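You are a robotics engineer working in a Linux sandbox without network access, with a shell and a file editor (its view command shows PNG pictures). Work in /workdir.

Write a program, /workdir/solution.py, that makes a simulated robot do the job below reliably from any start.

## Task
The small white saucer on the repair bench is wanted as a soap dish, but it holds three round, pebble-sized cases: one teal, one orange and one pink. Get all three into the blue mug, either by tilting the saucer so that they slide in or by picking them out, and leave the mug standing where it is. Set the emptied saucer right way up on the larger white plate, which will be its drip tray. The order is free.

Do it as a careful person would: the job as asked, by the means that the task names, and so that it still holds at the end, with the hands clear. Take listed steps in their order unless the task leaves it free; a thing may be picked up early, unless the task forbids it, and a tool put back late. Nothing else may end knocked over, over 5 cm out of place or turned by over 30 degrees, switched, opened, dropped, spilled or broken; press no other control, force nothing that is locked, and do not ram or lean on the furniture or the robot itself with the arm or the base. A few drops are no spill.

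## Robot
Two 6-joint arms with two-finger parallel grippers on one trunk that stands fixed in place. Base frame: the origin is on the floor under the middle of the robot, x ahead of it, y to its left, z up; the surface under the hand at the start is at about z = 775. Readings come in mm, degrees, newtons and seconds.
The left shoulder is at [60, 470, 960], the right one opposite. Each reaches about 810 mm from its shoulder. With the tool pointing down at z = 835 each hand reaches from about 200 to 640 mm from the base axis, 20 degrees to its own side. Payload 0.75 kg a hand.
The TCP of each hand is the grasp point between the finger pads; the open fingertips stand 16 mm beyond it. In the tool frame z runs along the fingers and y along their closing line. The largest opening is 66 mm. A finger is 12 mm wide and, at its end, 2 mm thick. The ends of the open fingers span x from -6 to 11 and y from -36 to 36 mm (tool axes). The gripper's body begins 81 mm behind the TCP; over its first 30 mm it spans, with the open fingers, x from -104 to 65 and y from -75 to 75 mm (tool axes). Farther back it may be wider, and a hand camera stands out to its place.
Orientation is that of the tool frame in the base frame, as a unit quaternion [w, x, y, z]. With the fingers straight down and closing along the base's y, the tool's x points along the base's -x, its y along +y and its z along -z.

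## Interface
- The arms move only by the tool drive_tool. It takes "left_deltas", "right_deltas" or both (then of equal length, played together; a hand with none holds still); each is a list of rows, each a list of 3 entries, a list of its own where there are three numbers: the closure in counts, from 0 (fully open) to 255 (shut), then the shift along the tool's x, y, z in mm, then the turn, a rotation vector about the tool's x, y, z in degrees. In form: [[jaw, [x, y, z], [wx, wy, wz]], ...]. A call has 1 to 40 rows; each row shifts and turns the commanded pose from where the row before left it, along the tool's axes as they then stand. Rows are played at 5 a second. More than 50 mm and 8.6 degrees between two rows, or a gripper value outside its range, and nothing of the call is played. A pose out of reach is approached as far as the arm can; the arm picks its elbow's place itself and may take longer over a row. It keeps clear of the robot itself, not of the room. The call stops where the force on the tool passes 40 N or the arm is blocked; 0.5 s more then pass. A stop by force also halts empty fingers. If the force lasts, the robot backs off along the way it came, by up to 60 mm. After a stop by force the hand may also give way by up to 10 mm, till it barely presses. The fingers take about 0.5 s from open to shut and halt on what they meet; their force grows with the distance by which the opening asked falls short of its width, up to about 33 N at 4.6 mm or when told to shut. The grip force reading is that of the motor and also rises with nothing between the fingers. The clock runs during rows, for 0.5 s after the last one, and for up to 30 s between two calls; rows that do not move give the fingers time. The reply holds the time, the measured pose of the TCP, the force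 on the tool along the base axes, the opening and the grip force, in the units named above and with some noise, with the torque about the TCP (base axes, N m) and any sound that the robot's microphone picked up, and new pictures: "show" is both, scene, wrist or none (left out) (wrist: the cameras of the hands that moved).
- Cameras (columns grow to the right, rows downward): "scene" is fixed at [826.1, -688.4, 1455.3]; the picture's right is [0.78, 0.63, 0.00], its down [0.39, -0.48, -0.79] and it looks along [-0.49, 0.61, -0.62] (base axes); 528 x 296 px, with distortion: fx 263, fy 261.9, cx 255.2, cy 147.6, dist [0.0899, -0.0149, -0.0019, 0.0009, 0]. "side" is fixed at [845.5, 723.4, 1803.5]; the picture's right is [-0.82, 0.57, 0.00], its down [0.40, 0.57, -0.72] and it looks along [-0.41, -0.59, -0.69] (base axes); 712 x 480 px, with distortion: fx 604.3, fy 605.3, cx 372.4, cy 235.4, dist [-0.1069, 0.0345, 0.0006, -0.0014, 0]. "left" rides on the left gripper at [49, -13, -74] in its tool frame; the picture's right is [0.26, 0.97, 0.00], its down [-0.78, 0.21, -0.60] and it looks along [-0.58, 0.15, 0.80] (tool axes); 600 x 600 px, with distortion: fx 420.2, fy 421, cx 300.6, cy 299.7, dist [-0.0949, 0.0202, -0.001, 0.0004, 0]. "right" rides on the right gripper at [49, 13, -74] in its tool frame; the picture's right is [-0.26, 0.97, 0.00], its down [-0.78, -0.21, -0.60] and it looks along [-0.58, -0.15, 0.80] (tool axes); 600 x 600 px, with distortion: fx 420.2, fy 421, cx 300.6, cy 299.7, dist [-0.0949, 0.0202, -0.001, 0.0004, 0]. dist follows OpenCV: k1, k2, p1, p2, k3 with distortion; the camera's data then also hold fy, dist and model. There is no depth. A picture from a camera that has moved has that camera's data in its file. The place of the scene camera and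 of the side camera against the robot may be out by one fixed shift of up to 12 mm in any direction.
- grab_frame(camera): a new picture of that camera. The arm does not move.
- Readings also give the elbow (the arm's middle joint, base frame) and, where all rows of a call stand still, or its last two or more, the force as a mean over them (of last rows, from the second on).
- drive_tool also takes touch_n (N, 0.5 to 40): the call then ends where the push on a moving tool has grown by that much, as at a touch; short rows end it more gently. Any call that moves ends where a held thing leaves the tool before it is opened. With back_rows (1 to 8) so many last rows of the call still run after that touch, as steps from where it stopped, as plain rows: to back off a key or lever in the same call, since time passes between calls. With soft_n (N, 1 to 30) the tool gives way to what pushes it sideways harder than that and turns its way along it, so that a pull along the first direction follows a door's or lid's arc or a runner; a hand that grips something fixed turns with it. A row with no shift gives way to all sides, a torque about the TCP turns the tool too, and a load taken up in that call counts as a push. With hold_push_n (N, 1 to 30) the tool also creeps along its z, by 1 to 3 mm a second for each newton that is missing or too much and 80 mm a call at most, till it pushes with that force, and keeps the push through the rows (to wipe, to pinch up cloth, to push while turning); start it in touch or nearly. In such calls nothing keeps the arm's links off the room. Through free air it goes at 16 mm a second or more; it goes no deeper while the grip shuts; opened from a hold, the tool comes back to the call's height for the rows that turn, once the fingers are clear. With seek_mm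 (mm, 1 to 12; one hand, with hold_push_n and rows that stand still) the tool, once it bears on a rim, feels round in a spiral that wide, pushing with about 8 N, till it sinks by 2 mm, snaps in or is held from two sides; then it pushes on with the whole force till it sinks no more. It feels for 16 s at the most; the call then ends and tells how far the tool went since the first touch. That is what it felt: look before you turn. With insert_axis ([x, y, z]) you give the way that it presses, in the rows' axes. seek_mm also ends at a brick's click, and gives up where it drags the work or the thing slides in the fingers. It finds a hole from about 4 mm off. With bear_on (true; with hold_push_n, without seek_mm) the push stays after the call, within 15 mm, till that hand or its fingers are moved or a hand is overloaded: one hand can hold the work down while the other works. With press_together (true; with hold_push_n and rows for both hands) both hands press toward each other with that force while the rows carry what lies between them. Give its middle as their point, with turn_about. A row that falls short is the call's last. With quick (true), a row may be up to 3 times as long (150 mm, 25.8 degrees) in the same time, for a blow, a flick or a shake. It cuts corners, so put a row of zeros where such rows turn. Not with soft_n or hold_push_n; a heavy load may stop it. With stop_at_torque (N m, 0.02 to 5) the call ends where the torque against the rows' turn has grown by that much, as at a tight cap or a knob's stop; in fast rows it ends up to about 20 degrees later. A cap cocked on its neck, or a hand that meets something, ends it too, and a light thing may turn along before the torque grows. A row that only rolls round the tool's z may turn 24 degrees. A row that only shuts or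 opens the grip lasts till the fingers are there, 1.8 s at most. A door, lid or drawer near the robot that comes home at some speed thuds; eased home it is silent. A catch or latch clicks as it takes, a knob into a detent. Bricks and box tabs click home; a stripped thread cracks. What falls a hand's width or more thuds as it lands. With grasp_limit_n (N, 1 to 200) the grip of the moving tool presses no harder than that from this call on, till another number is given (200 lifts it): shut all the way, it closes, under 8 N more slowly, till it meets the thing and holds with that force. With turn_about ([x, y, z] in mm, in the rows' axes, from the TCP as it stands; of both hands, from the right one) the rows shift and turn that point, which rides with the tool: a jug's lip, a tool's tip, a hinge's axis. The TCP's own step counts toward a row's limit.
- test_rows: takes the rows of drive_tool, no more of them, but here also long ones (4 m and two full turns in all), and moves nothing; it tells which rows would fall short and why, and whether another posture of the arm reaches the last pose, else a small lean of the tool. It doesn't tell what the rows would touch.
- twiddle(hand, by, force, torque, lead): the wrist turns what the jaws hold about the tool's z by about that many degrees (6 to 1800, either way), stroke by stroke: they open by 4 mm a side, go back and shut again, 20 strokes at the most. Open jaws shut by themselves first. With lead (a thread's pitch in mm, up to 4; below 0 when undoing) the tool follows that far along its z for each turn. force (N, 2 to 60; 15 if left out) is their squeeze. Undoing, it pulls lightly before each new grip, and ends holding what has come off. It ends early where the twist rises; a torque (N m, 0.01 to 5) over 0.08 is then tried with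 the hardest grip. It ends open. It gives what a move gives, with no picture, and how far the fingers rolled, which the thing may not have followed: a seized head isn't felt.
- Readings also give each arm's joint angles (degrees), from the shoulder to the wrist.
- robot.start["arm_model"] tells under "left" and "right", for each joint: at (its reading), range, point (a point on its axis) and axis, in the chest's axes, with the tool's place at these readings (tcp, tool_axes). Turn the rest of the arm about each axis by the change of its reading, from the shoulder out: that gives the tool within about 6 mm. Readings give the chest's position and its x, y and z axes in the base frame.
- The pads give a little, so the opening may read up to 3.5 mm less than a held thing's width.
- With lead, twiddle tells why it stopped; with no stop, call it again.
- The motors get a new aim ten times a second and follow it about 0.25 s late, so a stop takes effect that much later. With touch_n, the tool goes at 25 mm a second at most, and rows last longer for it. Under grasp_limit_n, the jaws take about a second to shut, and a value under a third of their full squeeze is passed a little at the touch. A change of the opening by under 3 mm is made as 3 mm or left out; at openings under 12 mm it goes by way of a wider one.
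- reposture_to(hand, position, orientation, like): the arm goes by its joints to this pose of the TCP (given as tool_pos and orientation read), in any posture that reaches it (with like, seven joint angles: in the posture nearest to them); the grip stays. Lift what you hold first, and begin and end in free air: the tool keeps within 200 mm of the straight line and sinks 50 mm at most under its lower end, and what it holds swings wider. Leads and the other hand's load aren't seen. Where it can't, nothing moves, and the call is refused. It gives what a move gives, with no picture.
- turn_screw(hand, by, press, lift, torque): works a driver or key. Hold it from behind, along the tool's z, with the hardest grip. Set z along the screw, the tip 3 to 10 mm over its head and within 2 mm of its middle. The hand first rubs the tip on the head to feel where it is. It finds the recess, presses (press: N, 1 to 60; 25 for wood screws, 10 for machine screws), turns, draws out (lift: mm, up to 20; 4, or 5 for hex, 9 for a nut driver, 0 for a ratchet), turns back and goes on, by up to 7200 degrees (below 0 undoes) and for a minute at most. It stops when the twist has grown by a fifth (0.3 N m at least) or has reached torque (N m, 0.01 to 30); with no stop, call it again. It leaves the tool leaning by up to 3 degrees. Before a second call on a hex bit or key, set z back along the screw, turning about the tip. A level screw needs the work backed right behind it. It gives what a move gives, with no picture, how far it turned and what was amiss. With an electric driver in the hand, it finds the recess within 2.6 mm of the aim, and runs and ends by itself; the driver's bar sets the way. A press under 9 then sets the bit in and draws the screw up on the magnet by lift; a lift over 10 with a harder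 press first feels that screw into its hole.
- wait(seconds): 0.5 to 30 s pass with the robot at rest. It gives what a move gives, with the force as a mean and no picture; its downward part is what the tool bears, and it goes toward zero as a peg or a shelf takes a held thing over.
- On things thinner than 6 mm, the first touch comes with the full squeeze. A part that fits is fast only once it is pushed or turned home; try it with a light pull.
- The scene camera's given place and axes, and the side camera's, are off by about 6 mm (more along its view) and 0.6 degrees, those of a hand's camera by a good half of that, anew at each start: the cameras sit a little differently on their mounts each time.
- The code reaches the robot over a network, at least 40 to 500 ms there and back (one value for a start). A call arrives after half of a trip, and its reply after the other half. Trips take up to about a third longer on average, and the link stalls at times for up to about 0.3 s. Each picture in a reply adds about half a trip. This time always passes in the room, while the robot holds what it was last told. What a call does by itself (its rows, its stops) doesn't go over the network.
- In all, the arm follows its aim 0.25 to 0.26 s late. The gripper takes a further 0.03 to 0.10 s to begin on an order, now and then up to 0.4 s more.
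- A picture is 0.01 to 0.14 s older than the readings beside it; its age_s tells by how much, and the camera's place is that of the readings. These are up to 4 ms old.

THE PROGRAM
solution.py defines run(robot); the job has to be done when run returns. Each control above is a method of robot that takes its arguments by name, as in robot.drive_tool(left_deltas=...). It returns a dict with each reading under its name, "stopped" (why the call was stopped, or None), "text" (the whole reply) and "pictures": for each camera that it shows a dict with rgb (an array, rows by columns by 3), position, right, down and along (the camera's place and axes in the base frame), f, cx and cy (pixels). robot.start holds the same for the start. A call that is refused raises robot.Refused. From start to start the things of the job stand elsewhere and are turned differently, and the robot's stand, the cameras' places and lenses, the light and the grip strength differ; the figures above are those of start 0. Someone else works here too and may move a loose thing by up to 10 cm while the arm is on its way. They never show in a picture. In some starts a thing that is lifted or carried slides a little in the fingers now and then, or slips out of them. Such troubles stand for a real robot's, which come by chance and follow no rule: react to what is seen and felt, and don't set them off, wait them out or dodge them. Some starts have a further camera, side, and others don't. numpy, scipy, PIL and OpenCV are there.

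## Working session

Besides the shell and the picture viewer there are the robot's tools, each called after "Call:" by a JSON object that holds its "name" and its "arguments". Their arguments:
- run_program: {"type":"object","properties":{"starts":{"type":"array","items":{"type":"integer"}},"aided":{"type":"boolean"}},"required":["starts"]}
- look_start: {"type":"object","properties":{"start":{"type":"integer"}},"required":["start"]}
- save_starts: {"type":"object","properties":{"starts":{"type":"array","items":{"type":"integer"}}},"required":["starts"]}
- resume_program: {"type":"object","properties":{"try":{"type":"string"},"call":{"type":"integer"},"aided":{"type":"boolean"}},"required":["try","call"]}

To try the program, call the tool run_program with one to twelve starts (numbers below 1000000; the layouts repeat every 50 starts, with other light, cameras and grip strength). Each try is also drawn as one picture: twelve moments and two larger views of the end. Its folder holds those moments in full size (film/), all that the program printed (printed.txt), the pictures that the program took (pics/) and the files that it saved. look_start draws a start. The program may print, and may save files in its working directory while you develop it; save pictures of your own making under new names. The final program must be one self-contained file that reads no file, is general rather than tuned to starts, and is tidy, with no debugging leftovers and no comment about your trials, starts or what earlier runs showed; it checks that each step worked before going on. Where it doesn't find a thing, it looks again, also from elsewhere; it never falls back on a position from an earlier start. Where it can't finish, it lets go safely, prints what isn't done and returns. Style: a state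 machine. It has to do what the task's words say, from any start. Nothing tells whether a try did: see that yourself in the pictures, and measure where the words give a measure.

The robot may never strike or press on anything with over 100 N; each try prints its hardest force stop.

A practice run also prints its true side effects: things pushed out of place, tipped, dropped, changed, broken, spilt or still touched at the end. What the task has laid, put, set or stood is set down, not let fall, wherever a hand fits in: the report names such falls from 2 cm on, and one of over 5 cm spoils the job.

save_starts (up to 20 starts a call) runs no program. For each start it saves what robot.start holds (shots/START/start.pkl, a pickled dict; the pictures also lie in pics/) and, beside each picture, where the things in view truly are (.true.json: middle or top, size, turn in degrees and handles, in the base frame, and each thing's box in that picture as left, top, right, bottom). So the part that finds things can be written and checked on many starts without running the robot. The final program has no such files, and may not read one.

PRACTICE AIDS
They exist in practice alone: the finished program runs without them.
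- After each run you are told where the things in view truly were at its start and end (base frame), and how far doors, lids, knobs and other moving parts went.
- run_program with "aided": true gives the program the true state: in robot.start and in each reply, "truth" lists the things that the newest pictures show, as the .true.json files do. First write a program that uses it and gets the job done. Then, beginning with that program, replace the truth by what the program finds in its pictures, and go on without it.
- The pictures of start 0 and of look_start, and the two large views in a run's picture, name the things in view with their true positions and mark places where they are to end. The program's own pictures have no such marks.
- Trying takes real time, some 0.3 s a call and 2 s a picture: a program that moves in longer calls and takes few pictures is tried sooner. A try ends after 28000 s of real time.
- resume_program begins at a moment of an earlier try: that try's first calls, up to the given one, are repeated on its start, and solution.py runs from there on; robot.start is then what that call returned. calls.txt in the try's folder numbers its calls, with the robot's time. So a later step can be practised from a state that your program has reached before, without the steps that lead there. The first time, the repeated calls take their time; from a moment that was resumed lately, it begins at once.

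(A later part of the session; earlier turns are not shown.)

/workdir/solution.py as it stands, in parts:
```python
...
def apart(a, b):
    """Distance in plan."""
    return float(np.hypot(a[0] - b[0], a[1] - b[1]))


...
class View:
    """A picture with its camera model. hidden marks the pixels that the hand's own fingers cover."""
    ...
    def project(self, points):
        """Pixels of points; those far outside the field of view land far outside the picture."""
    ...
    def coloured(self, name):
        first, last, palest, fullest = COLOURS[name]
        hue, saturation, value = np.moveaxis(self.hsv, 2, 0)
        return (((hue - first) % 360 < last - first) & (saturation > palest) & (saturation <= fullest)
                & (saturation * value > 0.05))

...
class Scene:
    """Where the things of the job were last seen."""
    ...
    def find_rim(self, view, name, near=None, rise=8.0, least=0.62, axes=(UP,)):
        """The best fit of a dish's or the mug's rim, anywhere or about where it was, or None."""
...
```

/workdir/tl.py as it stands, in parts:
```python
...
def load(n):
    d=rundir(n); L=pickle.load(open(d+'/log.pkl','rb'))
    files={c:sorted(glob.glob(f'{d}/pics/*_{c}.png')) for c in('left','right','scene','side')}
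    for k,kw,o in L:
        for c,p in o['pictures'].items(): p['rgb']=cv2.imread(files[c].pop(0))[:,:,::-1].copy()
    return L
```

Call:
{"name": "run_program", "arguments": {"starts": [250,253,255,256,258,261,264,267,270,274,277,279]}}

```text
start 250: the program ran to its end; ended at 239 s after 118 calls; force stops 0; side effects: none; picture: runs/021_start250/film.png
truly, at the start (base frame, mm): earplug case middle [480.0, -91.0, 836.0], turned -90.0 degrees; mug middle [406.0, 208.0, 822.0], turned -94.0 degrees; earplug case middle [500.0, -58.0, 836.0], turned -90.0 degrees; earplug case middle [460.0, -58.0, 836.0], turned -90.0 degrees; saucer middle [480.0, -70.0, 830.0], turned -90.0 degrees; side plate middle [457.0, -307.0, 785.0], turned -71.0 degrees; duct tape middle [480.0, -70.0, 799.0], turned -90.0 degrees; nine volt battery middle [662.0, -140.0, 787.0], turned -90.0 degrees; valve middle [680.0, -280.0, 820.0], turned -90.0 degrees
truly, at the end (base frame, mm): earplug case middle [391.0, 233.0, 817.0], turned 31.0 degrees; mug middle [406.0, 208.0, 822.0], turned -94.0 degrees; earplug case middle [421.0, 219.0, 820.0], turned 24.0 degrees; saucer middle [464.0, -306.0, 791.0], turned -117.0 degrees; side plate middle [457.0, -307.0, 785.0], turned -71.0 degrees; fume extractor switch middle [690.0, -511.0, 908.0], turned to -0.0 degrees (shut 0.0, open 36.0)
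truly, parts that move: fume extractor switch turns from 0 (shut) to 36 (open) degrees: -0 at the start, -0 to -0 on the way, -0 at the end
Setback: the orange case is not where it was

start 253: the program ran to its end; ended at 199 s after 92 calls; force stops 0; side effects: none; picture: runs/021_start253/film.png
truly, at the start (base frame, mm): earplug case middle [480.0, 9.0, 836.0], turned -90.0 degrees; mug middle [450.0, 275.0, 822.0], turned 166.0 degrees; earplug case middle [500.0, 42.0, 836.0], turned -90.0 degrees; earplug case middle [460.0, 42.0, 836.0], turned -90.0 degrees; saucer middle [480.0, 30.0, 830.0], turned -90.0 degrees; side plate middle [483.0, -170.0, 785.0], turned -170.0 degrees; duct tape middle [480.0, 30.0, 799.0], turned -90.0 degrees
truly, at the end (base frame, mm): mug middle [450.0, 275.0, 822.0], turned 166.0 degrees; earplug case middle [464.0, 279.0, 812.0], turned -132.0 degrees; earplug case middle [481.0, 258.0, 799.0], turned 49.0 degrees; saucer middle [484.0, -174.0, 791.0], turned -107.0 degrees; side plate middle [483.0, -170.0, 785.0], turned -170.0 degrees; fume extractor switch middle [690.0, -411.0, 908.0], turned to -0.0 degrees (shut 0.0, open 36.0); cartridge fuse middle [596.0, 552.0, 780.0], turned -90.0 degrees
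truly, parts that move: fume extractor switch turns from 0 (shut) to 36 (open) degrees: -0 at the start, -0 to -0 on the way, -0 at the end

start 255: the program ran to its end; ended at 254 s after 112 calls; force stops 0; side effects: none; picture: runs/021_start255/film.png
truly, at the start (base frame, mm): earplug case middle [530.0, -41.0, 836.0], turned -90.0 degrees; mug middle [539.0, 254.0, 822.0], turned -132.0 degrees; earplug case middle [550.0, -8.0, 836.0], turned -90.0 degrees; earplug case middle [510.0, -8.0, 836.0], turned -90.0 degrees; saucer middle [530.0, -20.0, 830.0], turned -90.0 degrees; side plate middle [433.0, -195.0, 785.0], turned 4.0 degrees; fuzz knob middle [442.0, -944.0, 819.0], turned to 135.0 degrees (shut 0.0, open 270.0); fuzz pedal footswitch middle [408.0, -970.0, 817.0], slid to -0.0 (shut 0.0, open 3.0); pedal battery lid middle [502.0, -970.0, 830.0], turned to -0.0 degrees (shut 0.0, open 100.0); fuzz pedal middle [470.0, -970.0, 798.0], turned -90.0 degrees; duct tape middle [530.0, -20.0, 799.0], turned -90.0 degrees
truly, at the end (base frame, mm): earplug case middle [539.0, 269.0, 812.0], turned -56.0 degrees; mug middle [539.0, 254.0, 822.0], turned -132.0 degrees; earplug case middle [565.0, 258.0, 799.0], turned -123.0 degrees; saucer middle [425.0, -215.0, 791.0], turned -101.0 degrees; side plate middle [432.0, -201.0, 785.0], turned 2.0 degrees
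truly, parts that move: fuzz knob turns from 0 (shut) to 270 (open) degrees: 135 at the start, 135 to 135 on the way, 135 at the end; fuzz pedal footswitch slides from 0 (shut) to 3 (open) mm: -0 at the start, -0 to -0 on the way, -0 at the end; pedal battery lid turns from 0 (shut) to 100 (open) degrees: -0 at the start, -0 to -0 on the way, -0 at the end; fume extractor switch turns from 0 (shut) to 36 (open) degrees: -0 at the start, -0 to -0 on the way, -0 at the end

start 256: the program ran to its end; ended at 209 s after 92 calls; force stops 0; side effects: none; picture: runs/021_start256/film.png
truly, at the start (base frame, mm): earplug case middle [480.0, 9.0, 836.0], turned -90.0 degrees; mug middle [456.0, 236.0, 822.0], turned -96.0 degrees; earplug case middle [500.0, 42.0, 836.0], turned -90.0 degrees; earplug case middle [460.0, 42.0, 836.0], turned -90.0 degrees; saucer middle [480.0, 30.0, 830.0], turned -90.0 degrees; side plate middle [496.0, -196.0, 785.0], turned 177.0 degrees; duct tape middle [480.0, 30.0, 799.0], turned -90.0 degrees; nine volt battery middle [662.0, 100.0, 787.0], turned -90.0 degrees; nine volt battery middle [662.0, 30.0, 787.0], turned -90.0 degrees
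truly, at the end (base frame, mm): earplug case middle [472.0, 246.0, 812.0], turned 42.0 degrees; mug middle [456.0, 236.0, 822.0], turned -96.0 degrees; earplug case middle [450.0, 268.0, 800.0], turned -132.0 degrees; earplug case middle [468.0, 246.0, 792.0], turned 92.0 degrees; saucer middle [497.0, -200.0, 791.0], turned -112.0 degrees; side plate middle [496.0, -196.0, 785.0], turned 177.0 degrees; fume extractor switch middle [690.0, -411.0, 908.0], turned to -0.0 degrees (shut 0.0, open 36.0)
truly, parts that move: fume extractor switch turns from 0 (shut) to 36 (open) degrees: -0 at the start, -0 to -0 on the way, -0 at the end

start 258: the program ran to its end; ended at 250 s after 123 calls; force stops 0; side effects: none; picture: runs/021_start258/film.png
truly, at the start (base frame, mm): earplug case middle [480.0, -91.0, 836.0], turned -90.0 degrees; mug middle [460.0, 178.0, 822.0], turned 66.0 degrees; earplug case middle [500.0, -58.0, 836.0], turned -90.0 degrees; earplug case middle [460.0, -58.0, 836.0], turned -90.0 degrees; saucer middle [480.0, -70.0, 830.0], turned -90.0 degrees; side plate middle [501.0, -330.0, 785.0], turned -105.0 degrees; duct tape middle [480.0, -70.0, 799.0], turned -90.0 degrees
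truly, at the end (base frame, mm): earplug case middle [465.0, 166.0, 818.0], turned -71.0 degrees; mug middle [460.0, 178.0, 822.0], turned 66.0 degrees; earplug case middle [437.0, 160.0, 799.0], turned -94.0 degrees; saucer middle [500.0, -330.0, 791.0], turned -119.0 degrees; side plate middle [501.0, -330.0, 785.0], turned -105.0 degrees; fume extractor switch middle [690.0, -511.0, 908.0], turned to -0.0 degrees (shut 0.0, open 36.0)
truly, parts that move: fume extractor switch turns from 0 (shut) to 36 (open) degrees: -0 at the start, -0 to -0 on the way, -0 at the end
Setback: the teal case is not where it was

start 261: the program ran to its end; ended at 175 s after 90 calls; force stops 0; side effects: none; picture: runs/021_start261/film.png
truly, at the start (base frame, mm): earplug case middle [480.0, -41.0, 836.0], turned -90.0 degrees; mug middle [381.0, 159.0, 822.0], turned -34.0 degrees; earplug case middle [500.0, -8.0, 836.0], turned -90.0 degrees; earplug case middle [460.0, -8.0, 836.0], turned -90.0 degrees; saucer middle [480.0, -20.0, 830.0], turned -90.0 degrees; side plate middle [415.0, -243.0, 785.0], turned -167.0 degrees; duct tape middle [480.0, -20.0, 799.0], turned -90.0 degrees; nine volt battery middle [662.0, -90.0, 787.0], turned -90.0 degrees; valve middle [680.0, -230.0, 820.0], turned -90.0 degrees; nine volt battery middle [662.0, -20.0, 787.0], turned -90.0 degrees
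truly, at the end (base frame, mm): earplug case middle [352.0, 183.0, 819.0], turned -133.0 degrees; mug middle [381.0, 159.0, 822.0], turned -34.0 degrees; earplug case middle [378.0, 159.0, 812.0], turned -33.0 degrees; saucer middle [418.0, -238.0, 791.0], turned -105.0 degrees; side plate middle [415.0, -243.0, 785.0], turned -167.0 degrees; fume extractor switch middle [690.0, -461.0, 908.0], turned to -0.0 degrees (shut 0.0, open 36.0)
truly, parts that move: fume extractor switch turns from 0 (shut) to 36 (open) degrees: -0 at the start, -0 to -0 on the way, -0 at the end

start 264: the program ran to its end; ended at 221 s after 113 calls; force stops 0; side effects: none; picture: runs/021_start264/film.png
truly, at the start (base frame, mm): earplug case middle [480.0, 9.0, 836.0], turned -90.0 degrees; mug middle [429.0, 199.0, 822.0], turned 99.0 degrees; earplug case middle [500.0, 42.0, 836.0], turned -90.0 degrees; earplug case middle [460.0, 42.0, 836.0], turned -90.0 degrees; saucer middle [480.0, 30.0, 830.0], turned -90.0 degrees; side plate middle [404.0, -193.0, 785.0], turned 72.0 degrees; duct tape middle [480.0, 30.0, 799.0], turned -90.0 degrees; nine volt battery middle [662.0, 100.0, 787.0], turned -90.0 degrees; nine volt battery middle [662.0, 30.0, 787.0], turned -90.0 degrees
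truly, at the end (base frame, mm): earplug case middle [447.0, 173.0, 813.0], turned -53.0 degrees; mug middle [429.0, 199.0, 822.0], turned 99.0 degrees; earplug case middle [418.0, 189.0, 812.0], turned -133.0 degrees; saucer middle [405.0, -190.0, 791.0], turned -103.0 degrees; side plate middle [404.0, -193.0, 785.0], turned 72.0 degrees; fume extractor switch middle [690.0, -411.0, 908.0], turned to -0.0 degrees (shut 0.0, open 36.0); cartridge fuse middle [596.0, 552.0, 780.0], turned -90.0 degrees
truly, parts that move: fume extractor switch turns from 0 (shut) to 36 (open) degrees: -0 at the start, -0 to -0 on the way, -0 at the end
Setback: the teal case is not where it was
Setback: the teal case is not where it was

start 267: the program ran to its end; ended at 218 s after 94 calls; force stops 0; side effects: none; picture: runs/021_start267/film.png
truly, at the start (base frame, mm): earplug case middle [480.0, -91.0, 836.0], turned -90.0 degrees; mug middle [433.0, 162.0, 822.0], turned 3.0 degrees; earplug case middle [500.0, -58.0, 836.0], turned -90.0 degrees; earplug case middle [460.0, -58.0, 836.0], turned -90.0 degrees; saucer middle [480.0, -70.0, 830.0], turned -90.0 degrees; side plate middle [406.0, -288.0, 785.0], turned 152.0 degrees; duct tape middle [480.0, -70.0, 799.0], turned -90.0 degrees; valve middle [680.0, -280.0, 820.0], turned -90.0 degrees; valve middle [680.0, -350.0, 820.0], turned -90.0 degrees; fume extractor switch middle [690.0, -511.0, 908.0], turned to -0.0 degrees (shut 0.0, open 36.0); valve middle [680.0, -420.0, 820.0], turned -90.0 degrees; valve tray middle [680.0, -350.0, 783.0], turned -90.0 degrees; nine volt battery middle [662.0, -140.0, 787.0], turned -90.0 degrees; fume extractor middle [700.0, -514.0, 835.0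], turned -20.0 degrees; nine volt battery middle [662.0, -70.0, 787.0], turned -90.0 degrees
truly, at the end (base frame, mm): earplug case middle [429.0, 158.0, 829.0], turned -90.0 degrees; mug middle [433.0, 162.0, 822.0], turned 3.0 degrees; earplug case middle [411.0, 175.0, 818.0], turned -70.0 degrees; earplug case middle [417.0, 146.0, 800.0], turned -81.0 degrees; saucer middle [405.0, -287.0, 791.0], turned -107.0 degrees; side plate middle [406.0, -288.0, 785.0], turned 152.0 degrees; fume extractor switch middle [690.0, -511.0, 908.0], turned to -0.0 degrees (shut 0.0, open 36.0)
truly, parts that move: fume extractor switch turns from 0 (shut) to 36 (open) degrees: -0 at the start, -0 to -0 on the way, -0 at the end; valve tester button slides from 0 (shut) to 3 (open) mm: -0 at the start, -0 to -0 on the way, -0 at the end; valve tester mode dial turns from 0 (shut) to 60 (open) degrees: 60 at the start, 60 to 60 on the way, 60 at the end

start 270: the program ran to its end; ended at 204 s after 91 calls; force stops 0; side effects: none; picture: runs/021_start270/film.png
truly, at the start (base frame, mm): earplug case middle [480.0, 9.0, 836.0], turned -90.0 degrees; mug middle [462.0, 184.0, 822.0], turned 15.0 degrees; earplug case middle [500.0, 42.0, 836.0], turned -90.0 degrees; earplug case middle [460.0, 42.0, 836.0], turned -90.0 degrees; saucer middle [480.0, 30.0, 830.0], turned -90.0 degrees; side plate middle [434.0, -225.0, 785.0], turned -21.0 degrees; duct tape middle [480.0, 30.0, 799.0], turned -90.0 degrees; blue lead middle [662.0, 268.0, 779.0]; nine volt battery middle [662.0, 100.0, 787.0], turned -90.0 degrees; valve middle [680.0, -180.0, 820.0], turned -90.0 degrees; nine volt battery middle [662.0, 30.0, 787.0], turned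 -90.0 degrees; valve middle [680.0, -250.0, 820.0], turned -90.0 degrees
truly, at the end (base frame, mm): mug middle [462.0, 184.0, 822.0], turned 15.0 degrees; saucer middle [431.0, -226.0, 791.0], turned -108.0 degrees; side plate middle [434.0, -225.0, 785.0], turned -21.0 degrees; fume extractor switch middle [690.0, -411.0, 908.0], turned to -0.0 degrees (shut 0.0, open 36.0); cartridge fuse middle [596.0, 552.0, 780.0], turned -90.0 degrees
truly, parts that move: fume extractor switch turns from 0 (shut) to 36 (open) degrees: -0 at the start, -0 to -0 on the way, -0 at the end; extractor fan rotor turns from 0 (shut) to 360 (open) degrees: 0 at the start, 0 to 0 on the way, 0 at the end

start 274: the program ran to its end; ended at 262 s after 120 calls; force stops 0; side effects: none; picture: runs/021_start274/film.png
truly, at the start (base frame, mm): earplug case middle [480.0, -91.0, 836.0], turned -90.0 degrees; mug middle [464.0, 203.0, 822.0], turned -125.0 degrees; earplug case middle [500.0, -58.0, 836.0], turned -90.0 degrees; earplug case middle [460.0, -58.0, 836.0], turned -90.0 degrees; saucer middle [480.0, -70.0, 830.0], turned -90.0 degrees; side plate middle [425.0, -318.0, 785.0], turned 65.0 degrees; duct tape middle [480.0, -70.0, 799.0], turned -90.0 degrees
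truly, at the end (base frame, mm): earplug case middle [458.0, 226.0, 818.0], turned 102.0 degrees; mug middle [464.0, 203.0, 822.0], turned -125.0 degrees; earplug case middle [485.0, 209.0, 812.0], turned -58.0 degrees; earplug case middle [474.0, 214.0, 792.0], turned -92.0 degrees; saucer middle [421.0, -315.0, 791.0], turned -111.0 degrees; side plate middle [425.0, -318.0, 785.0], turned 64.0 degrees; fume extractor switch middle [690.0, -511.0, 908.0], turned to -0.0 degrees (shut 0.0, open 36.0)
truly, parts that move: fume extractor switch turns from 0 (shut) to 36 (open) degrees: -0 at the start, -0 to -0 on the way, -0 at the end
Setback: the orange case is not where it was

start 277: the program ran to its end; ended at 260 s after 118 calls; force stops 0; side effects: none; picture: runs/021_start277/film.png
truly, at the start (base frame, mm): earplug case middle [530.0, 9.0, 836.0], turned -90.0 degrees; mug middle [562.0, 182.0, 822.0], turned -151.0 degrees; earplug case middle [550.0, 42.0, 836.0], turned -90.0 degrees; earplug case middle [510.0, 42.0, 836.0], turned -90.0 degrees; saucer middle [530.0, 30.0, 830.0], turned -90.0 degrees; side plate middle [493.0, -201.0, 785.0], turned 18.0 degrees; duct tape middle [530.0, 30.0, 799.0], turned -90.0 degrees
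truly, at the end (base frame, mm): earplug case middle [568.0, 175.0, 800.0], turned -177.0 degrees; mug middle [562.0, 182.0, 822.0], turned -151.0 degrees; earplug case middle [575.0, 204.0, 800.0], turned -121.0 degrees; earplug case middle [592.0, 193.0, 799.0], turned -119.0 degrees; saucer middle [480.0, -202.0, 791.0], turned -100.0 degrees; side plate middle [492.0, -201.0, 785.0], turned 19.0 degrees
truly, parts that move: fume extractor switch turns from 0 (shut) to 36 (open) degrees: -0 at the start, -0 to -0 on the way, -0 at the end

start 279: the program ran to its end; ended at 190 s after 94 calls; force stops 0; side effects: none; picture: runs/021_start279/film.png
truly, at the start (base frame, mm): earplug case middle [480.0, 9.0, 836.0], turned -90.0 degrees; mug middle [374.0, 195.0, 822.0], turned 36.0 degrees; earplug case middle [500.0, 42.0, 836.0], turned -90.0 degrees; earplug case middle [460.0, 42.0, 836.0], turned -90.0 degrees; saucer middle [480.0, 30.0, 830.0], turned -90.0 degrees; side plate middle [462.0, -217.0, 785.0], turned 91.0 degrees; duct tape middle [480.0, 30.0, 799.0], turned -90.0 degrees
truly, at the end (base frame, mm): earplug case middle [366.0, 172.0, 812.0], turned -21.0 degrees; mug middle [374.0, 195.0, 822.0], turned 36.0 degrees; saucer middle [465.0, -220.0, 791.0], turned -110.0 degrees; side plate middle [462.0, -217.0, 785.0], turned 91.0 degrees; fume extractor switch middle [690.0, -411.0, 908.0], turned to -0.0 degrees (shut 0.0, open 36.0); cartridge fuse middle [596.0, 552.0, 780.0], turned -90.0 degrees
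truly, parts that move: fume extractor switch turns from 0 (shut) to 36 (open) degrees: -0 at the start, -0 to -0 on the way, -0 at the end
```

```bash
cd /workdir && ls runs/021_start270 runs/021_start270/film; ls runs/021_start270/pics | tr '\n' ' '; echo; cat runs/021_start270/calls.txt | head -30; cat runs/021_start270/pics/$(ls runs/021_start270/pics | grep json | sed -n 8p)
```

```text
runs/021_start270:
calls.txt
film
film.png
pics
printed.txt
solution.py

runs/021_start270/film:
00_0s.png
01_18s.png
02_36s.png
03_49s.png
04_74s.png
05_87s.png
06_110s.png
07_124s.png
08_146s.png
09_162s.png
10_192s.png
11_204s.png
000_left.json 000_left.png 000_right.json 000_right.png 000_scene.json 000_scene.png 000_side.json 000_side.png 001_side.json 001_side.png 005_left.json 005_left.png 008_left.json 008_left.png 010_left.json 010_left.png 018_left.json 018_left.png 020_left.json 020_left.png 023_left.json 023_left.png 027_left.json 027_left.png 029_left.json 029_left.png 032_left.json 032_left.png 034_left.json 034_left.png 042_left.json 042_left.png 044_left.json 044_left.png 048_left.json 048_left.png 052_left.json 052_left.png 054_left.json 054_left.png 057_left.json 057_left.png 059_left.json 059_left.png 066_left.json 066_left.png 068_left.json 068_left.png 072_left.json 072_left.png 076_left.json 076_left.png 078_left.json 078_left.png 084_right.json 084_right.png 085_left.json 085_left.png 086_side.json 086_side.png 087_scene.json 087_scene.png 089_right.json 089_right.png 092_right.json 092_right.png 097_right.json 097_right.png 099_right.json 099_right.png 101_left.json 101_left.png 103_right.json 103_right.png 105_left.json 105_left.png 114_right.json 114_right.png 
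1 1.2 s grab_frame
2 5.7 s drive_tool
3 8.3 s drive_tool
4 9.4 s drive_tool
5 18.1 s drive_tool
6 19.3 s drive_tool
7 22.5 s drive_tool
8 23.7 s drive_tool
9 26.6 s drive_tool
10 28.5 s drive_tool
11 30.3 s drive_tool
12 36.5 s drive_tool
13 37.6 s drive_tool
14 39.5 s drive_tool
15 40.7 s drive_tool
16 43.5 s drive_tool
17 44.6 s drive_tool
18 47.0 s drive_tool
19 48.8 s drive_tool
20 50.1 s drive_tool
21 52.6 s drive_tool
22 53.7 s drive_tool
23 57.5 s drive_tool
24 58.7 s drive_tool
25 61.1 s drive_tool
26 62.3 s drive_tool
27 65.0 s drive_tool
28 66.2 s drive_tool
29 68.2 s drive_tool
30 70.0 s drive_tool
{"position": [487.6, 37.8, 975.8], "right": [-0.2154, -0.9753, 0.0483], "down": [-0.8682, 0.2139, 0.4476], "along": [-0.4468, 0.0544, -0.8929], "f": 420.2, "cx": 300.6, "cy": 299.7, "fy": 421.0, "dist": [-0.0949, 0.0202, -0.001, 0.0004, 0], "model": "radial", "age_s": 0.021}
```

View /workdir/runs/021_start270/film.png

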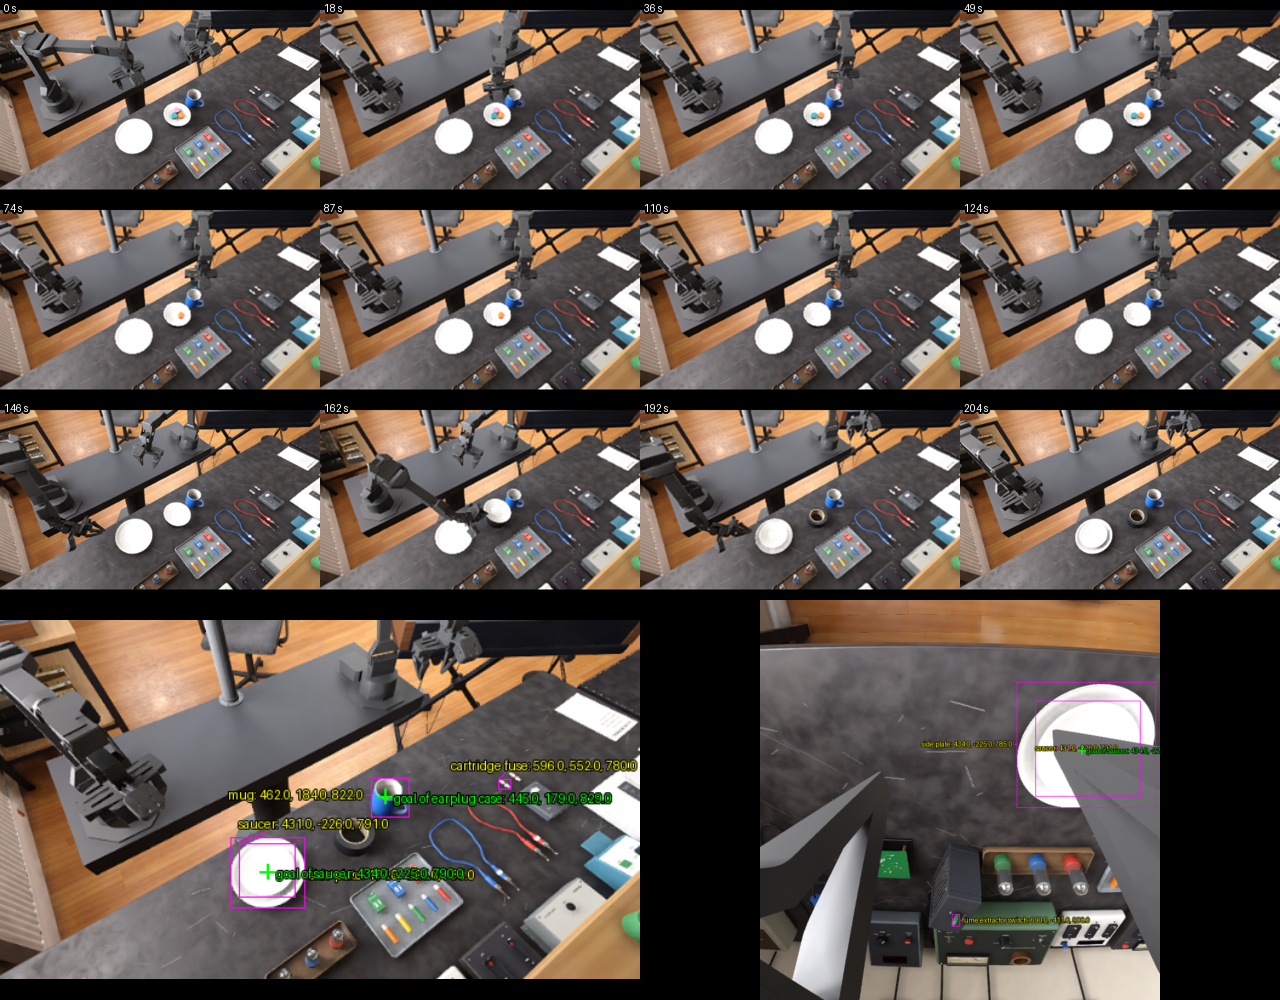

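```bash
cd /workdir && cat > mugs.py <<'E'
"""python3 mugs.py NNN : for each try of a run, the last hand picture that looks steeply into the mug, and the end moment."""
import sys, glob, json, os, cv2, numpy as np
sys.path.insert(0, '.')
import solution as S
tiles = []
for d in sorted(glob.glob(f'runs/{sys.argv[1]}_start*'), key=lambda s: int(s.split('start')[1])):
    best = None
    for p in sorted(glob.glob(d + '/pics/*_left.png') + glob.glob(d + '/pics/*_right.png'), reverse=True):
        j = json.load(open(p[:-3] + 'json'))
        if not 930 < j['position'][2] < 1120: continue
        rgb = cv2.imread(p)[..., ::-1]; v = S.View(dict(j, rgb=rgb))
        blue = v.coloured('mug')
        if blue.mean() < 0.004: continue
        sc = S.Scene(); fit = sc.find_rim(v, 'mug', least=0.7)
        if fit and S.apart(fit.top, v.position) < 0.55 * (v.position[2] - fit.top[2]):
            c = v.project(fit.top); r = int(62 * v.focal[0] / np.linalg.norm(fit.top - v.position))
            best = cv2.resize(cv2.getRectSubPix(cv2.imread(p), (2 * r, 2 * r), tuple(map(float, c))), (240, 240)); name = os.path.basename(p); break
    if best is None: best, name = np.zeros((240, 240, 3), np.uint8), 'none'
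    end = cv2.imread(sorted(glob.glob(d + '/film/*.png'))[-1]); h, w = end.shape[:2]
    end = cv2.resize(end, (int(w * 240 / h), 240))[:, :426]
    T = np.zeros((240, 666, 3), np.uint8); T[:, :240] = best; T[:, 240:240 + end.shape[1]] = end
    cv2.putText(T, d.split('start')[1] + ' ' + name[:-4], (4, 16), 0, 0.55, (0, 255, 0), 2); tiles.append(T)
while len(tiles) % 2: tiles.append(np.zeros_like(tiles[0]))
cv2.imwrite('v/mugs.png', np.vstack([np.hstack(tiles[k:k + 2]) for k in range(0, len(tiles), 2)]))
E
time python3 mugs.py 021
```

```text
real	0m30.609s
user	0m30.509s
sys	0m0.332s
```

View /workdir/v/mugs.png

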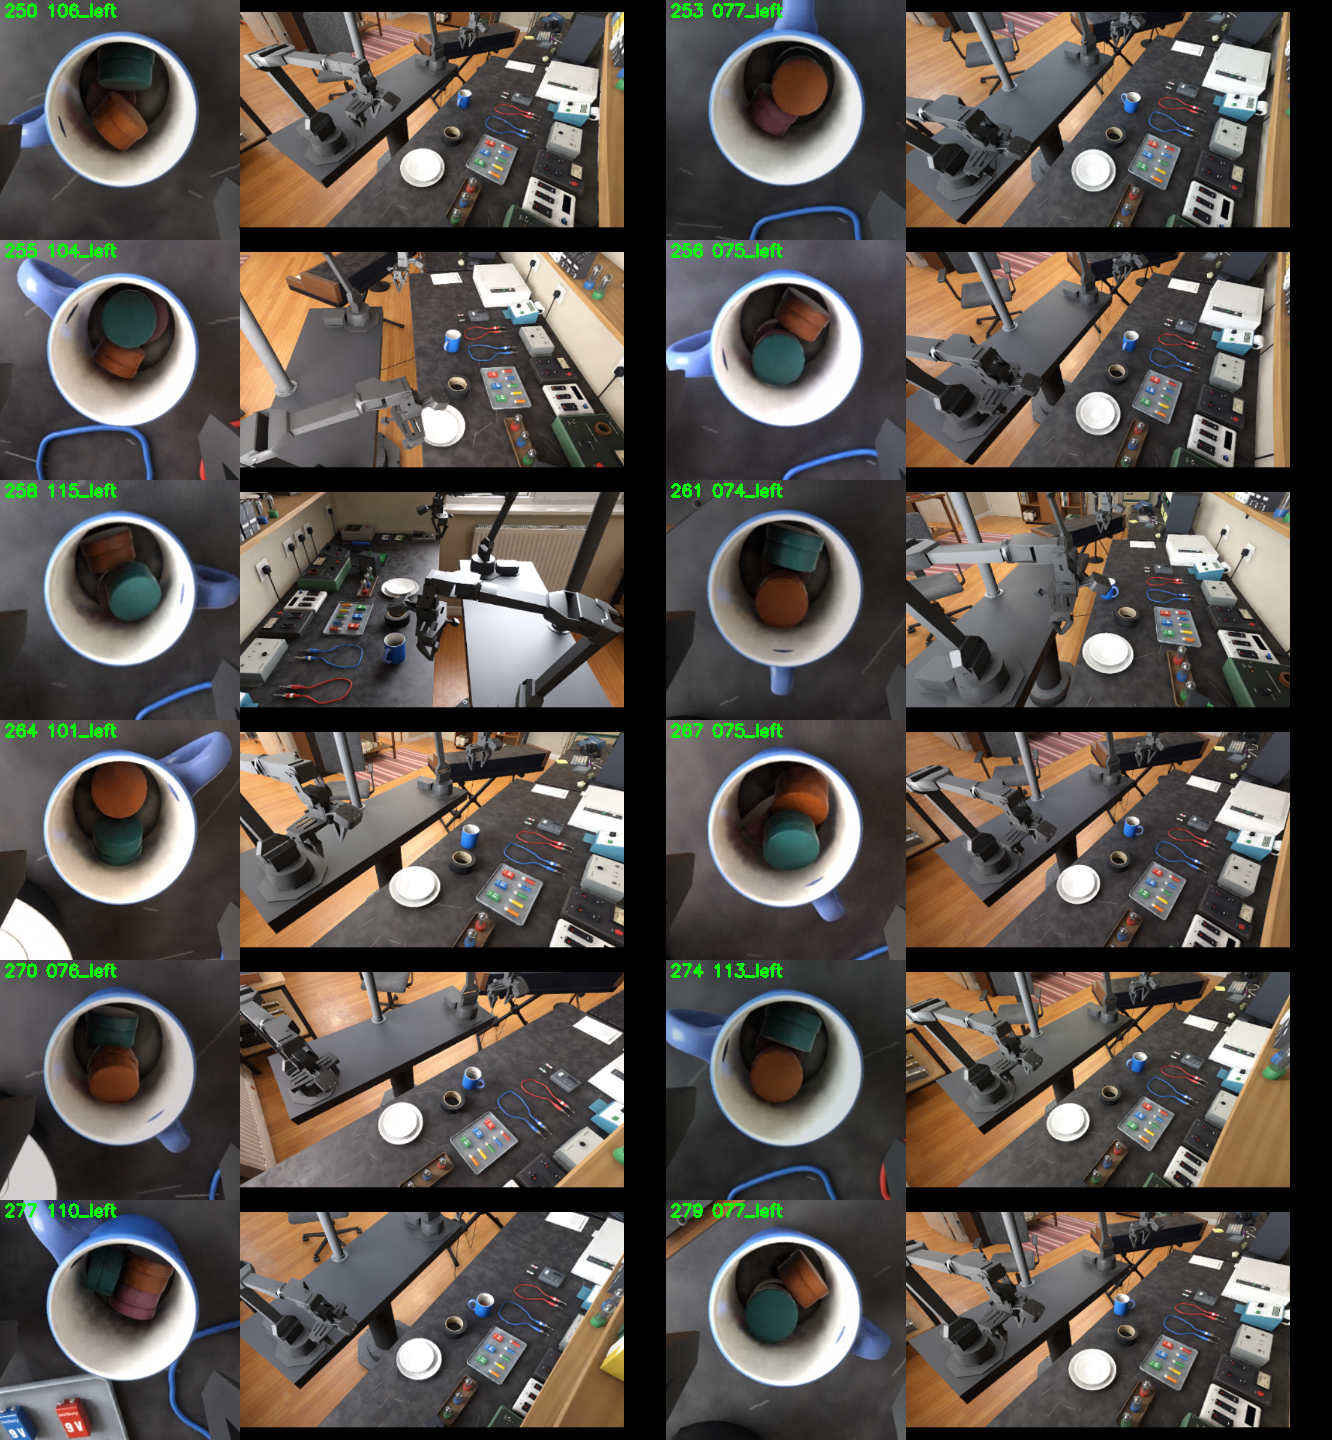

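Call:
{"name": "run_program", "arguments": {"starts": [30,31,32,33,34,35,36,37,38,39]}}

```text
start 30: the program ran to its end; ended at 193 s after 89 calls; force stops 0; side effects: none; picture: runs/022_start30/film.png
truly, at the start (base frame, mm): earplug case middle [480.0, 9.0, 836.0], turned -90.0 degrees; mug middle [508.0, 352.0, 822.0], turned -5.0 degrees; earplug case middle [500.0, 42.0, 836.0], turned -90.0 degrees; earplug case middle [460.0, 42.0, 836.0], turned -90.0 degrees; saucer middle [480.0, 30.0, 830.0], turned -90.0 degrees; side plate middle [463.0, -230.0, 785.0], turned 139.0 degrees; duct tape middle [480.0, 30.0, 799.0], turned -90.0 degrees; blue lead middle [662.0, 268.0, 779.0]; nine volt battery middle [662.0, 100.0, 787.0], turned -90.0 degrees; nine volt battery middle [662.0, 30.0, 787.0], turned -90.0 degrees
truly, at the end (base frame, mm): earplug case middle [495.0, 352.0, 812.0], turned 0.0 degrees; mug middle [508.0, 352.0, 822.0], turned -5.0 degrees; earplug case middle [472.0, 357.0, 838.0], turned -104.0 degrees; saucer middle [461.0, -231.0, 791.0], turned -111.0 degrees; side plate middle [463.0, -230.0, 785.0], turned 139.0 degrees; fume extractor switch middle [690.0, -411.0, 908.0], turned to -0.0 degrees (shut 0.0, open 36.0); cartridge fuse middle [596.0, 552.0, 780.0], turned -90.0 degrees
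truly, parts that move: fume extractor switch turns from 0 (shut) to 36 (open) degrees: -0 at the start, -0 to -0 on the way, -0 at the end; fuse tester button slides from 0 (shut) to 3 (open) mm: -0 at the start, -0 to -0 on the way, -0 at the end; extractor fan rotor turns from 0 (shut) to 360 (open) degrees: 0 at the start, 0 to 0 on the way, 0 at the end

start 31: the program ran to its end; ended at 225 s after 99 calls; force stops 0; side effects: none; picture: runs/022_start31/film.png
truly, at the start (base frame, mm): earplug case middle [530.0, -91.0, 836.0], turned -90.0 degrees; mug middle [419.0, 89.0, 822.0], turned 81.0 degrees; earplug case middle [550.0, -58.0, 836.0], turned -90.0 degrees; earplug case middle [510.0, -58.0, 836.0], turned -90.0 degrees; saucer middle [530.0, -70.0, 830.0], turned -90.0 degrees; side plate middle [484.0, -322.0, 785.0], turned -126.0 degrees; duct tape middle [530.0, -70.0, 799.0], turned -90.0 degrees
truly, at the end (base frame, mm): mug middle [417.0, 89.0, 822.0], turned 83.0 degrees; earplug case middle [420.0, 74.0, 832.0], turned -69.0 degrees; saucer middle [483.0, -318.0, 791.0], turned -111.0 degrees; side plate middle [484.0, -322.0, 785.0], turned -127.0 degrees
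truly, parts that move: fume extractor switch turns from 0 (shut) to 36 (open) degrees: -0 at the start, -0 to -0 on the way, -0 at the end; extractor fan rotor turns from 0 (shut) to 360 (open) degrees: 0 at the start, 0 to 0 on the way, 0 at the end

start 32: the program ran to its end; ended at 196 s after 94 calls; force stops 0; side effects: none; picture: runs/022_start32/film.png
truly, at the start (base frame, mm): earplug case middle [530.0, 9.0, 836.0], turned -90.0 degrees; mug middle [573.0, 356.0, 822.0], turned 87.0 degrees; earplug case middle [550.0, 42.0, 836.0], turned -90.0 degrees; earplug case middle [510.0, 42.0, 836.0], turned -90.0 degrees; saucer middle [530.0, 30.0, 830.0], turned -90.0 degrees; side plate middle [526.0, -204.0, 785.0], turned -166.0 degrees; duct tape middle [530.0, 30.0, 799.0], turned -90.0 degrees
truly, at the end (base frame, mm): earplug case middle [570.0, 336.0, 832.0], turned -46.0 degrees; mug middle [573.0, 356.0, 822.0], turned 87.0 degrees; earplug case middle [580.0, 339.0, 812.0], turned -18.0 degrees; saucer middle [526.0, -201.0, 791.0], turned -111.0 degrees; side plate middle [526.0, -204.0, 785.0], turned -166.0 degrees
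truly, parts that move: fume extractor switch turns from 0 (shut) to 36 (open) degrees: -0 at the start, -0 to -0 on the way, -0 at the end

start 33: the program ran to its end; ended at 181 s after 93 calls; force stops 0; side effects: none; picture: runs/022_start33/film.png
truly, at the start (base frame, mm): earplug case middle [480.0, 9.0, 836.0], turned -90.0 degrees; mug middle [414.0, 265.0, 822.0], turned 6.0 degrees; earplug case middle [500.0, 42.0, 836.0], turned -90.0 degrees; earplug case middle [460.0, 42.0, 836.0], turned -90.0 degrees; saucer middle [480.0, 30.0, 830.0], turned -90.0 degrees; side plate middle [487.0, -229.0, 785.0], turned 169.0 degrees; duct tape middle [480.0, 30.0, 799.0], turned -90.0 degrees; nine volt battery middle [662.0, 100.0, 787.0], turned -90.0 degrees
truly, at the end (base frame, mm): earplug case middle [403.0, 260.0, 812.0], turned -20.0 degrees; mug middle [414.0, 265.0, 822.0], turned 6.0 degrees; earplug case middle [390.0, 268.0, 832.0], turned -102.0 degrees; saucer middle [485.0, -228.0, 791.0], turned -111.0 degrees; side plate middle [487.0, -229.0, 785.0], turned 168.0 degrees; fume extractor switch middle [690.0, -411.0, 908.0], turned to -0.0 degrees (shut 0.0, open 36.0)
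truly, parts that move: fume extractor switch turns from 0 (shut) to 36 (open) degrees: -0 at the start, -0 to -0 on the way, -0 at the end

start 34: the program ran to its end; ended at 179 s after 90 calls; force stops 0; side effects: none; picture: runs/022_start34/film.png
truly, at the start (base frame, mm): earplug case middle [480.0, -41.0, 836.0], turned -90.0 degrees; mug middle [387.0, 247.0, 822.0], turned 167.0 degrees; earplug case middle [500.0, -8.0, 836.0], turned -90.0 degrees; earplug case middle [460.0, -8.0, 836.0], turned -90.0 degrees; saucer middle [480.0, -20.0, 830.0], turned -90.0 degrees; side plate middle [454.0, -206.0, 785.0], turned -175.0 degrees; duct tape middle [480.0, -20.0, 799.0], turned -90.0 degrees; blue lead middle [662.0, 218.0, 779.0]; nine volt battery middle [662.0, 50.0, 787.0], turned -90.0 degrees
truly, at the end (base frame, mm): earplug case middle [386.0, 248.0, 801.0], turned -108.0 degrees; mug middle [387.0, 247.0, 822.0], turned 167.0 degrees; earplug case middle [402.0, 229.0, 800.0], turned -125.0 degrees; saucer middle [451.0, -206.0, 791.0], turned -106.0 degrees; side plate middle [454.0, -206.0, 785.0], turned -175.0 degrees; fume extractor switch middle [690.0, -461.0, 908.0], turned to -0.0 degrees (shut 0.0, open 36.0)
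truly, parts that move: fume extractor switch turns from 0 (shut) to 36 (open) degrees: -0 at the start, -0 to -0 on the way, -0 at the end

start 35: the program ran to its end; ended at 198 s after 91 calls; force stops 0; side effects: none; picture: runs/022_start35/film.png
truly, at the start (base frame, mm): earplug case middle [480.0, 9.0, 836.0], turned -90.0 degrees; mug middle [444.0, 252.0, 822.0], turned 98.0 degrees; earplug case middle [500.0, 42.0, 836.0], turned -90.0 degrees; earplug case middle [460.0, 42.0, 836.0], turned -90.0 degrees; saucer middle [480.0, 30.0, 830.0], turned -90.0 degrees; side plate middle [426.0, -207.0, 785.0], turned 128.0 degrees; duct tape middle [480.0, 30.0, 799.0], turned -90.0 degrees; valve middle [680.0, -180.0, 820.0], turned -90.0 degrees; valve middle [680.0, -250.0, 820.0], turned -90.0 degrees; nine volt battery middle [662.0, 100.0, 787.0], turned -90.0 degrees
truly, at the end (base frame, mm): mug middle [444.0, 252.0, 822.0], turned 98.0 degrees; earplug case middle [432.0, 229.0, 819.0], turned -107.0 degrees; saucer middle [428.0, -211.0, 791.0], turned -107.0 degrees; side plate middle [426.0, -207.0, 785.0], turned 128.0 degrees; fume extractor switch middle [690.0, -411.0, 908.0], turned to -0.0 degrees (shut 0.0, open 36.0); cartridge fuse middle [596.0, 552.0, 780.0], turned -90.0 degrees
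truly, parts that move: fume extractor switch turns from 0 (shut) to 36 (open) degrees: -0 at the start, -0 to -0 on the way, -0 at the end

start 36: the program ran to its end; ended at 194 s after 92 calls; force stops 0; side effects: none; picture: runs/022_start36/film.png
truly, at the start (base frame, mm): earplug case middle [480.0, -41.0, 836.0], turned -90.0 degrees; mug middle [421.0, 193.0, 822.0], turned -123.0 degrees; earplug case middle [500.0, -8.0, 836.0], turned -90.0 degrees; earplug case middle [460.0, -8.0, 836.0], turned -90.0 degrees; saucer middle [480.0, -20.0, 830.0], turned -90.0 degrees; side plate middle [518.0, -280.0, 785.0], turned -179.0 degrees; duct tape middle [480.0, -20.0, 799.0], turned -90.0 degrees; nine volt battery middle [662.0, -90.0, 787.0], turned -90.0 degrees; valve middle [680.0, -230.0, 820.0], turned -90.0 degrees; nine volt battery middle [662.0, 50.0, 787.0], turned -90.0 degrees; blue lead middle [662.0, 218.0, 779.0]; nine volt battery middle [662.0, -20.0, 787.0], turned -90.0 degrees
truly, at the end (base frame, mm): earplug case middle [415.0, 213.0, 820.0], turned -124.0 degrees; mug middle [421.0, 193.0, 822.0], turned -123.0 degrees; earplug case middle [444.0, 198.0, 811.0], turned 114.0 degrees; saucer middle [519.0, -277.0, 791.0], turned -117.0 degrees; side plate middle [518.0, -280.0, 785.0], turned -179.0 degrees; fume extractor switch middle [690.0, -461.0, 908.0], turned to -0.0 degrees (shut 0.0, open 36.0)
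truly, parts that move: fume extractor switch turns from 0 (shut) to 36 (open) degrees: -0 at the start, -0 to -0 on the way, -0 at the end

start 37: the program ran to its end; ended at 234 s after 111 calls; force stops 0; side effects: none; picture: runs/022_start37/film.png
truly, at the start (base frame, mm): earplug case middle [480.0, -91.0, 836.0], turned -90.0 degrees; mug middle [434.0, 147.0, 822.0], turned 23.0 degrees; earplug case middle [500.0, -58.0, 836.0], turned -90.0 degrees; earplug case middle [460.0, -58.0, 836.0], turned -90.0 degrees; saucer middle [480.0, -70.0, 830.0], turned -90.0 degrees; side plate middle [441.0, -313.0, 785.0], turned 85.0 degrees; duct tape middle [480.0, -70.0, 799.0], turned -90.0 degrees
truly, at the end (base frame, mm): earplug case middle [428.0, 129.0, 812.0], turned -67.0 degrees; mug middle [433.0, 147.0, 822.0], turned 23.0 degrees; earplug case middle [401.0, 149.0, 817.0], turned -176.0 degrees; saucer middle [442.0, -310.0, 791.0], turned -118.0 degrees; side plate middle [441.0, -313.0, 785.0], turned 85.0 degrees; fume extractor switch middle [690.0, -511.0, 908.0], turned to -0.0 degrees (shut 0.0, open 36.0)
truly, parts that move: fume extractor switch turns from 0 (shut) to 36 (open) degrees: -0 at the start, -0 to -0 on the way, -0 at the end

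start 38: the program ran to its end; ended at 189 s after 90 calls; force stops 0; side effects: none; picture: runs/022_start38/film.png
truly, at the start (base frame, mm): earplug case middle [480.0, 9.0, 836.0], turned -90.0 degrees; mug middle [527.0, 353.0, 822.0], turned 82.0 degrees; earplug case middle [500.0, 42.0, 836.0], turned -90.0 degrees; earplug case middle [460.0, 42.0, 836.0], turned -90.0 degrees; saucer middle [480.0, 30.0, 830.0], turned -90.0 degrees; side plate middle [402.0, -190.0, 785.0], turned 167.0 degrees; duct tape middle [480.0, 30.0, 799.0], turned -90.0 degrees; blue lead middle [662.0, 268.0, 779.0]; nine volt battery middle [662.0, 100.0, 787.0], turned -90.0 degrees; nine volt battery middle [662.0, 30.0, 787.0], turned -90.0 degrees
truly, at the end (base frame, mm): earplug case middle [524.0, 349.0, 800.0], turned 25.0 degrees; mug middle [527.0, 353.0, 822.0], turned 82.0 degrees; earplug case middle [530.0, 319.0, 819.0], turned -167.0 degrees; earplug case middle [536.0, 324.0, 792.0], turned 106.0 degrees; saucer middle [398.0, -190.0, 791.0], turned -101.0 degrees; side plate middle [402.0, -190.0, 785.0], turned 167.0 degrees; fume extractor switch middle [690.0, -411.0, 908.0], turned to -0.0 degrees (shut 0.0, open 36.0); cartridge fuse middle [596.0, 552.0, 780.0], turned -90.0 degrees
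truly, parts that move: fume extractor switch turns from 0 (shut) to 36 (open) degrees: -0 at the start, -0 to -0 on the way, -0 at the end; fuse tester button slides from 0 (shut) to 3 (open) mm: -0 at the start, -0 to -0 on the way, -0 at the end

start 39: the program ran to its end; ended at 211 s after 96 calls; force stops 0; side effects: none; picture: runs/022_start39/film.png
truly, at the start (base frame, mm): earplug case middle [480.0, -91.0, 836.0], turned -90.0 degrees; mug middle [495.0, 148.0, 822.0], turned -43.0 degrees; earplug case middle [500.0, -58.0, 836.0], turned -90.0 degrees; earplug case middle [460.0, -58.0, 836.0], turned -90.0 degrees; saucer middle [480.0, -70.0, 830.0], turned -90.0 degrees; side plate middle [433.0, -305.0, 785.0], turned -175.0 degrees; duct tape middle [480.0, -70.0, 799.0], turned -90.0 degrees; valve middle [680.0, -280.0, 820.0], turned -90.0 degrees; nine volt battery middle [662.0, -140.0, 787.0], turned -90.0 degrees; valve middle [680.0, -350.0, 820.0], turned -90.0 degrees; nine volt battery middle [662.0, -70.0, 787.0], turned -90.0 degrees; valve tray middle [680.0, -350.0, 783.0], turned -90.0 degrees
truly, at the end (base frame, mm): earplug case middle [496.0, 161.0, 819.0], turned -119.0 degrees; mug middle [495.0, 148.0, 822.0], turned -43.0 degrees; earplug case middle [469.0, 169.0, 813.0], turned -13.0 degrees; saucer middle [425.0, -305.0, 791.0], turned -106.0 degrees; side plate middle [433.0, -305.0, 785.0], turned -175.0 degrees; cartridge fuse middle [596.0, 452.0, 780.0], turned -90.0 degrees; cartridge fuse middle [596.0, 502.0, 780.0], turned -90.0 degrees; fume extractor switch middle [690.0, -511.0, 908.0], turned to -0.0 degrees (shut 0.0, open 36.0)
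truly, parts that move: fume extractor switch turns from 0 (shut) to 36 (open) degrees: -0 at the start, -0 to -0 on the way, -0 at the end; extractor fan rotor turns from 0 (shut) to 360 (open) degrees: 0 at the start, 0 to 0 on the way, 0 at the end
```

```bash
cd /workdir && cat > mugs.py <<'E'
"""python3 mugs.py NNN : for each try of a run, the looks into the mug with open fingers (after each release), and the end."""
import sys, glob, json, os, cv2, numpy as np
sys.path.insert(0, '.')
import solution as S
tiles = []; N = 190
for d in sorted(glob.glob(f'runs/{sys.argv[1]}_start*'), key=lambda s: int(s.split('start')[1])):
    looks = []
    for p in sorted(glob.glob(d + '/pics/*_left.png') + glob.glob(d + '/pics/*_right.png')):
        j = json.load(open(p[:-3] + 'json'))
        if not 900 < j['position'][2] < 1120: continue
        rgb = cv2.imread(p)[..., ::-1]; v = S.View(dict(j, rgb=rgb))
        if v.coloured('mug').mean() < 0.003: continue
        fit = S.Scene().find_rim(v, 'mug', least=0.7)
        if fit and S.apart(fit.top, v.position) < 0.55 * (v.position[2] - fit.top[2]):
            c = v.project(fit.top); r = int(50 * v.focal[0] / np.linalg.norm(fit.top - v.position))
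            im = cv2.resize(cv2.getRectSubPix(cv2.imread(p), (2 * r, 2 * r), tuple(map(float, c))), (N, N))
            im = (255 * (im / 255.) ** 0.6).astype(np.uint8)
            looks.append((int(os.path.basename(p)[:3]), im))
    last = [l for k, l in enumerate(looks) if k + 1 == len(looks) or looks[k + 1][0] - l[0] > 12][-4:]
    T = np.zeros((N, 4 * N + 340, 3), np.uint8)
    for k, (n, im) in enumerate(last):
        T[:, k * N:(k + 1) * N] = im; cv2.putText(T, f"{d.split('start')[1]}/{n}", (k * N + 4, 16), 0, 0.55, (0, 255, 0), 2)
    end = cv2.imread(sorted(glob.glob(d + '/film/*.png'))[-1]); h, w = end.shape[:2]
    end = cv2.resize(end, (int(w * N / h), N), interpolation=cv2.INTER_AREA)[:, :340]; T[:, 4 * N:4 * N + end.shape[1]] = end
    tiles.append(T)
cv2.imwrite('v/mugs.png', np.vstack(tiles[:5])); cv2.imwrite('v/mugs2.png', np.vstack(tiles[5:]))
E
time python3 mugs.py 022; cat runs/022_*/printed.txt
```

```text
real	2m0.751s
user	1m59.812s
sys	0m0.934s
```

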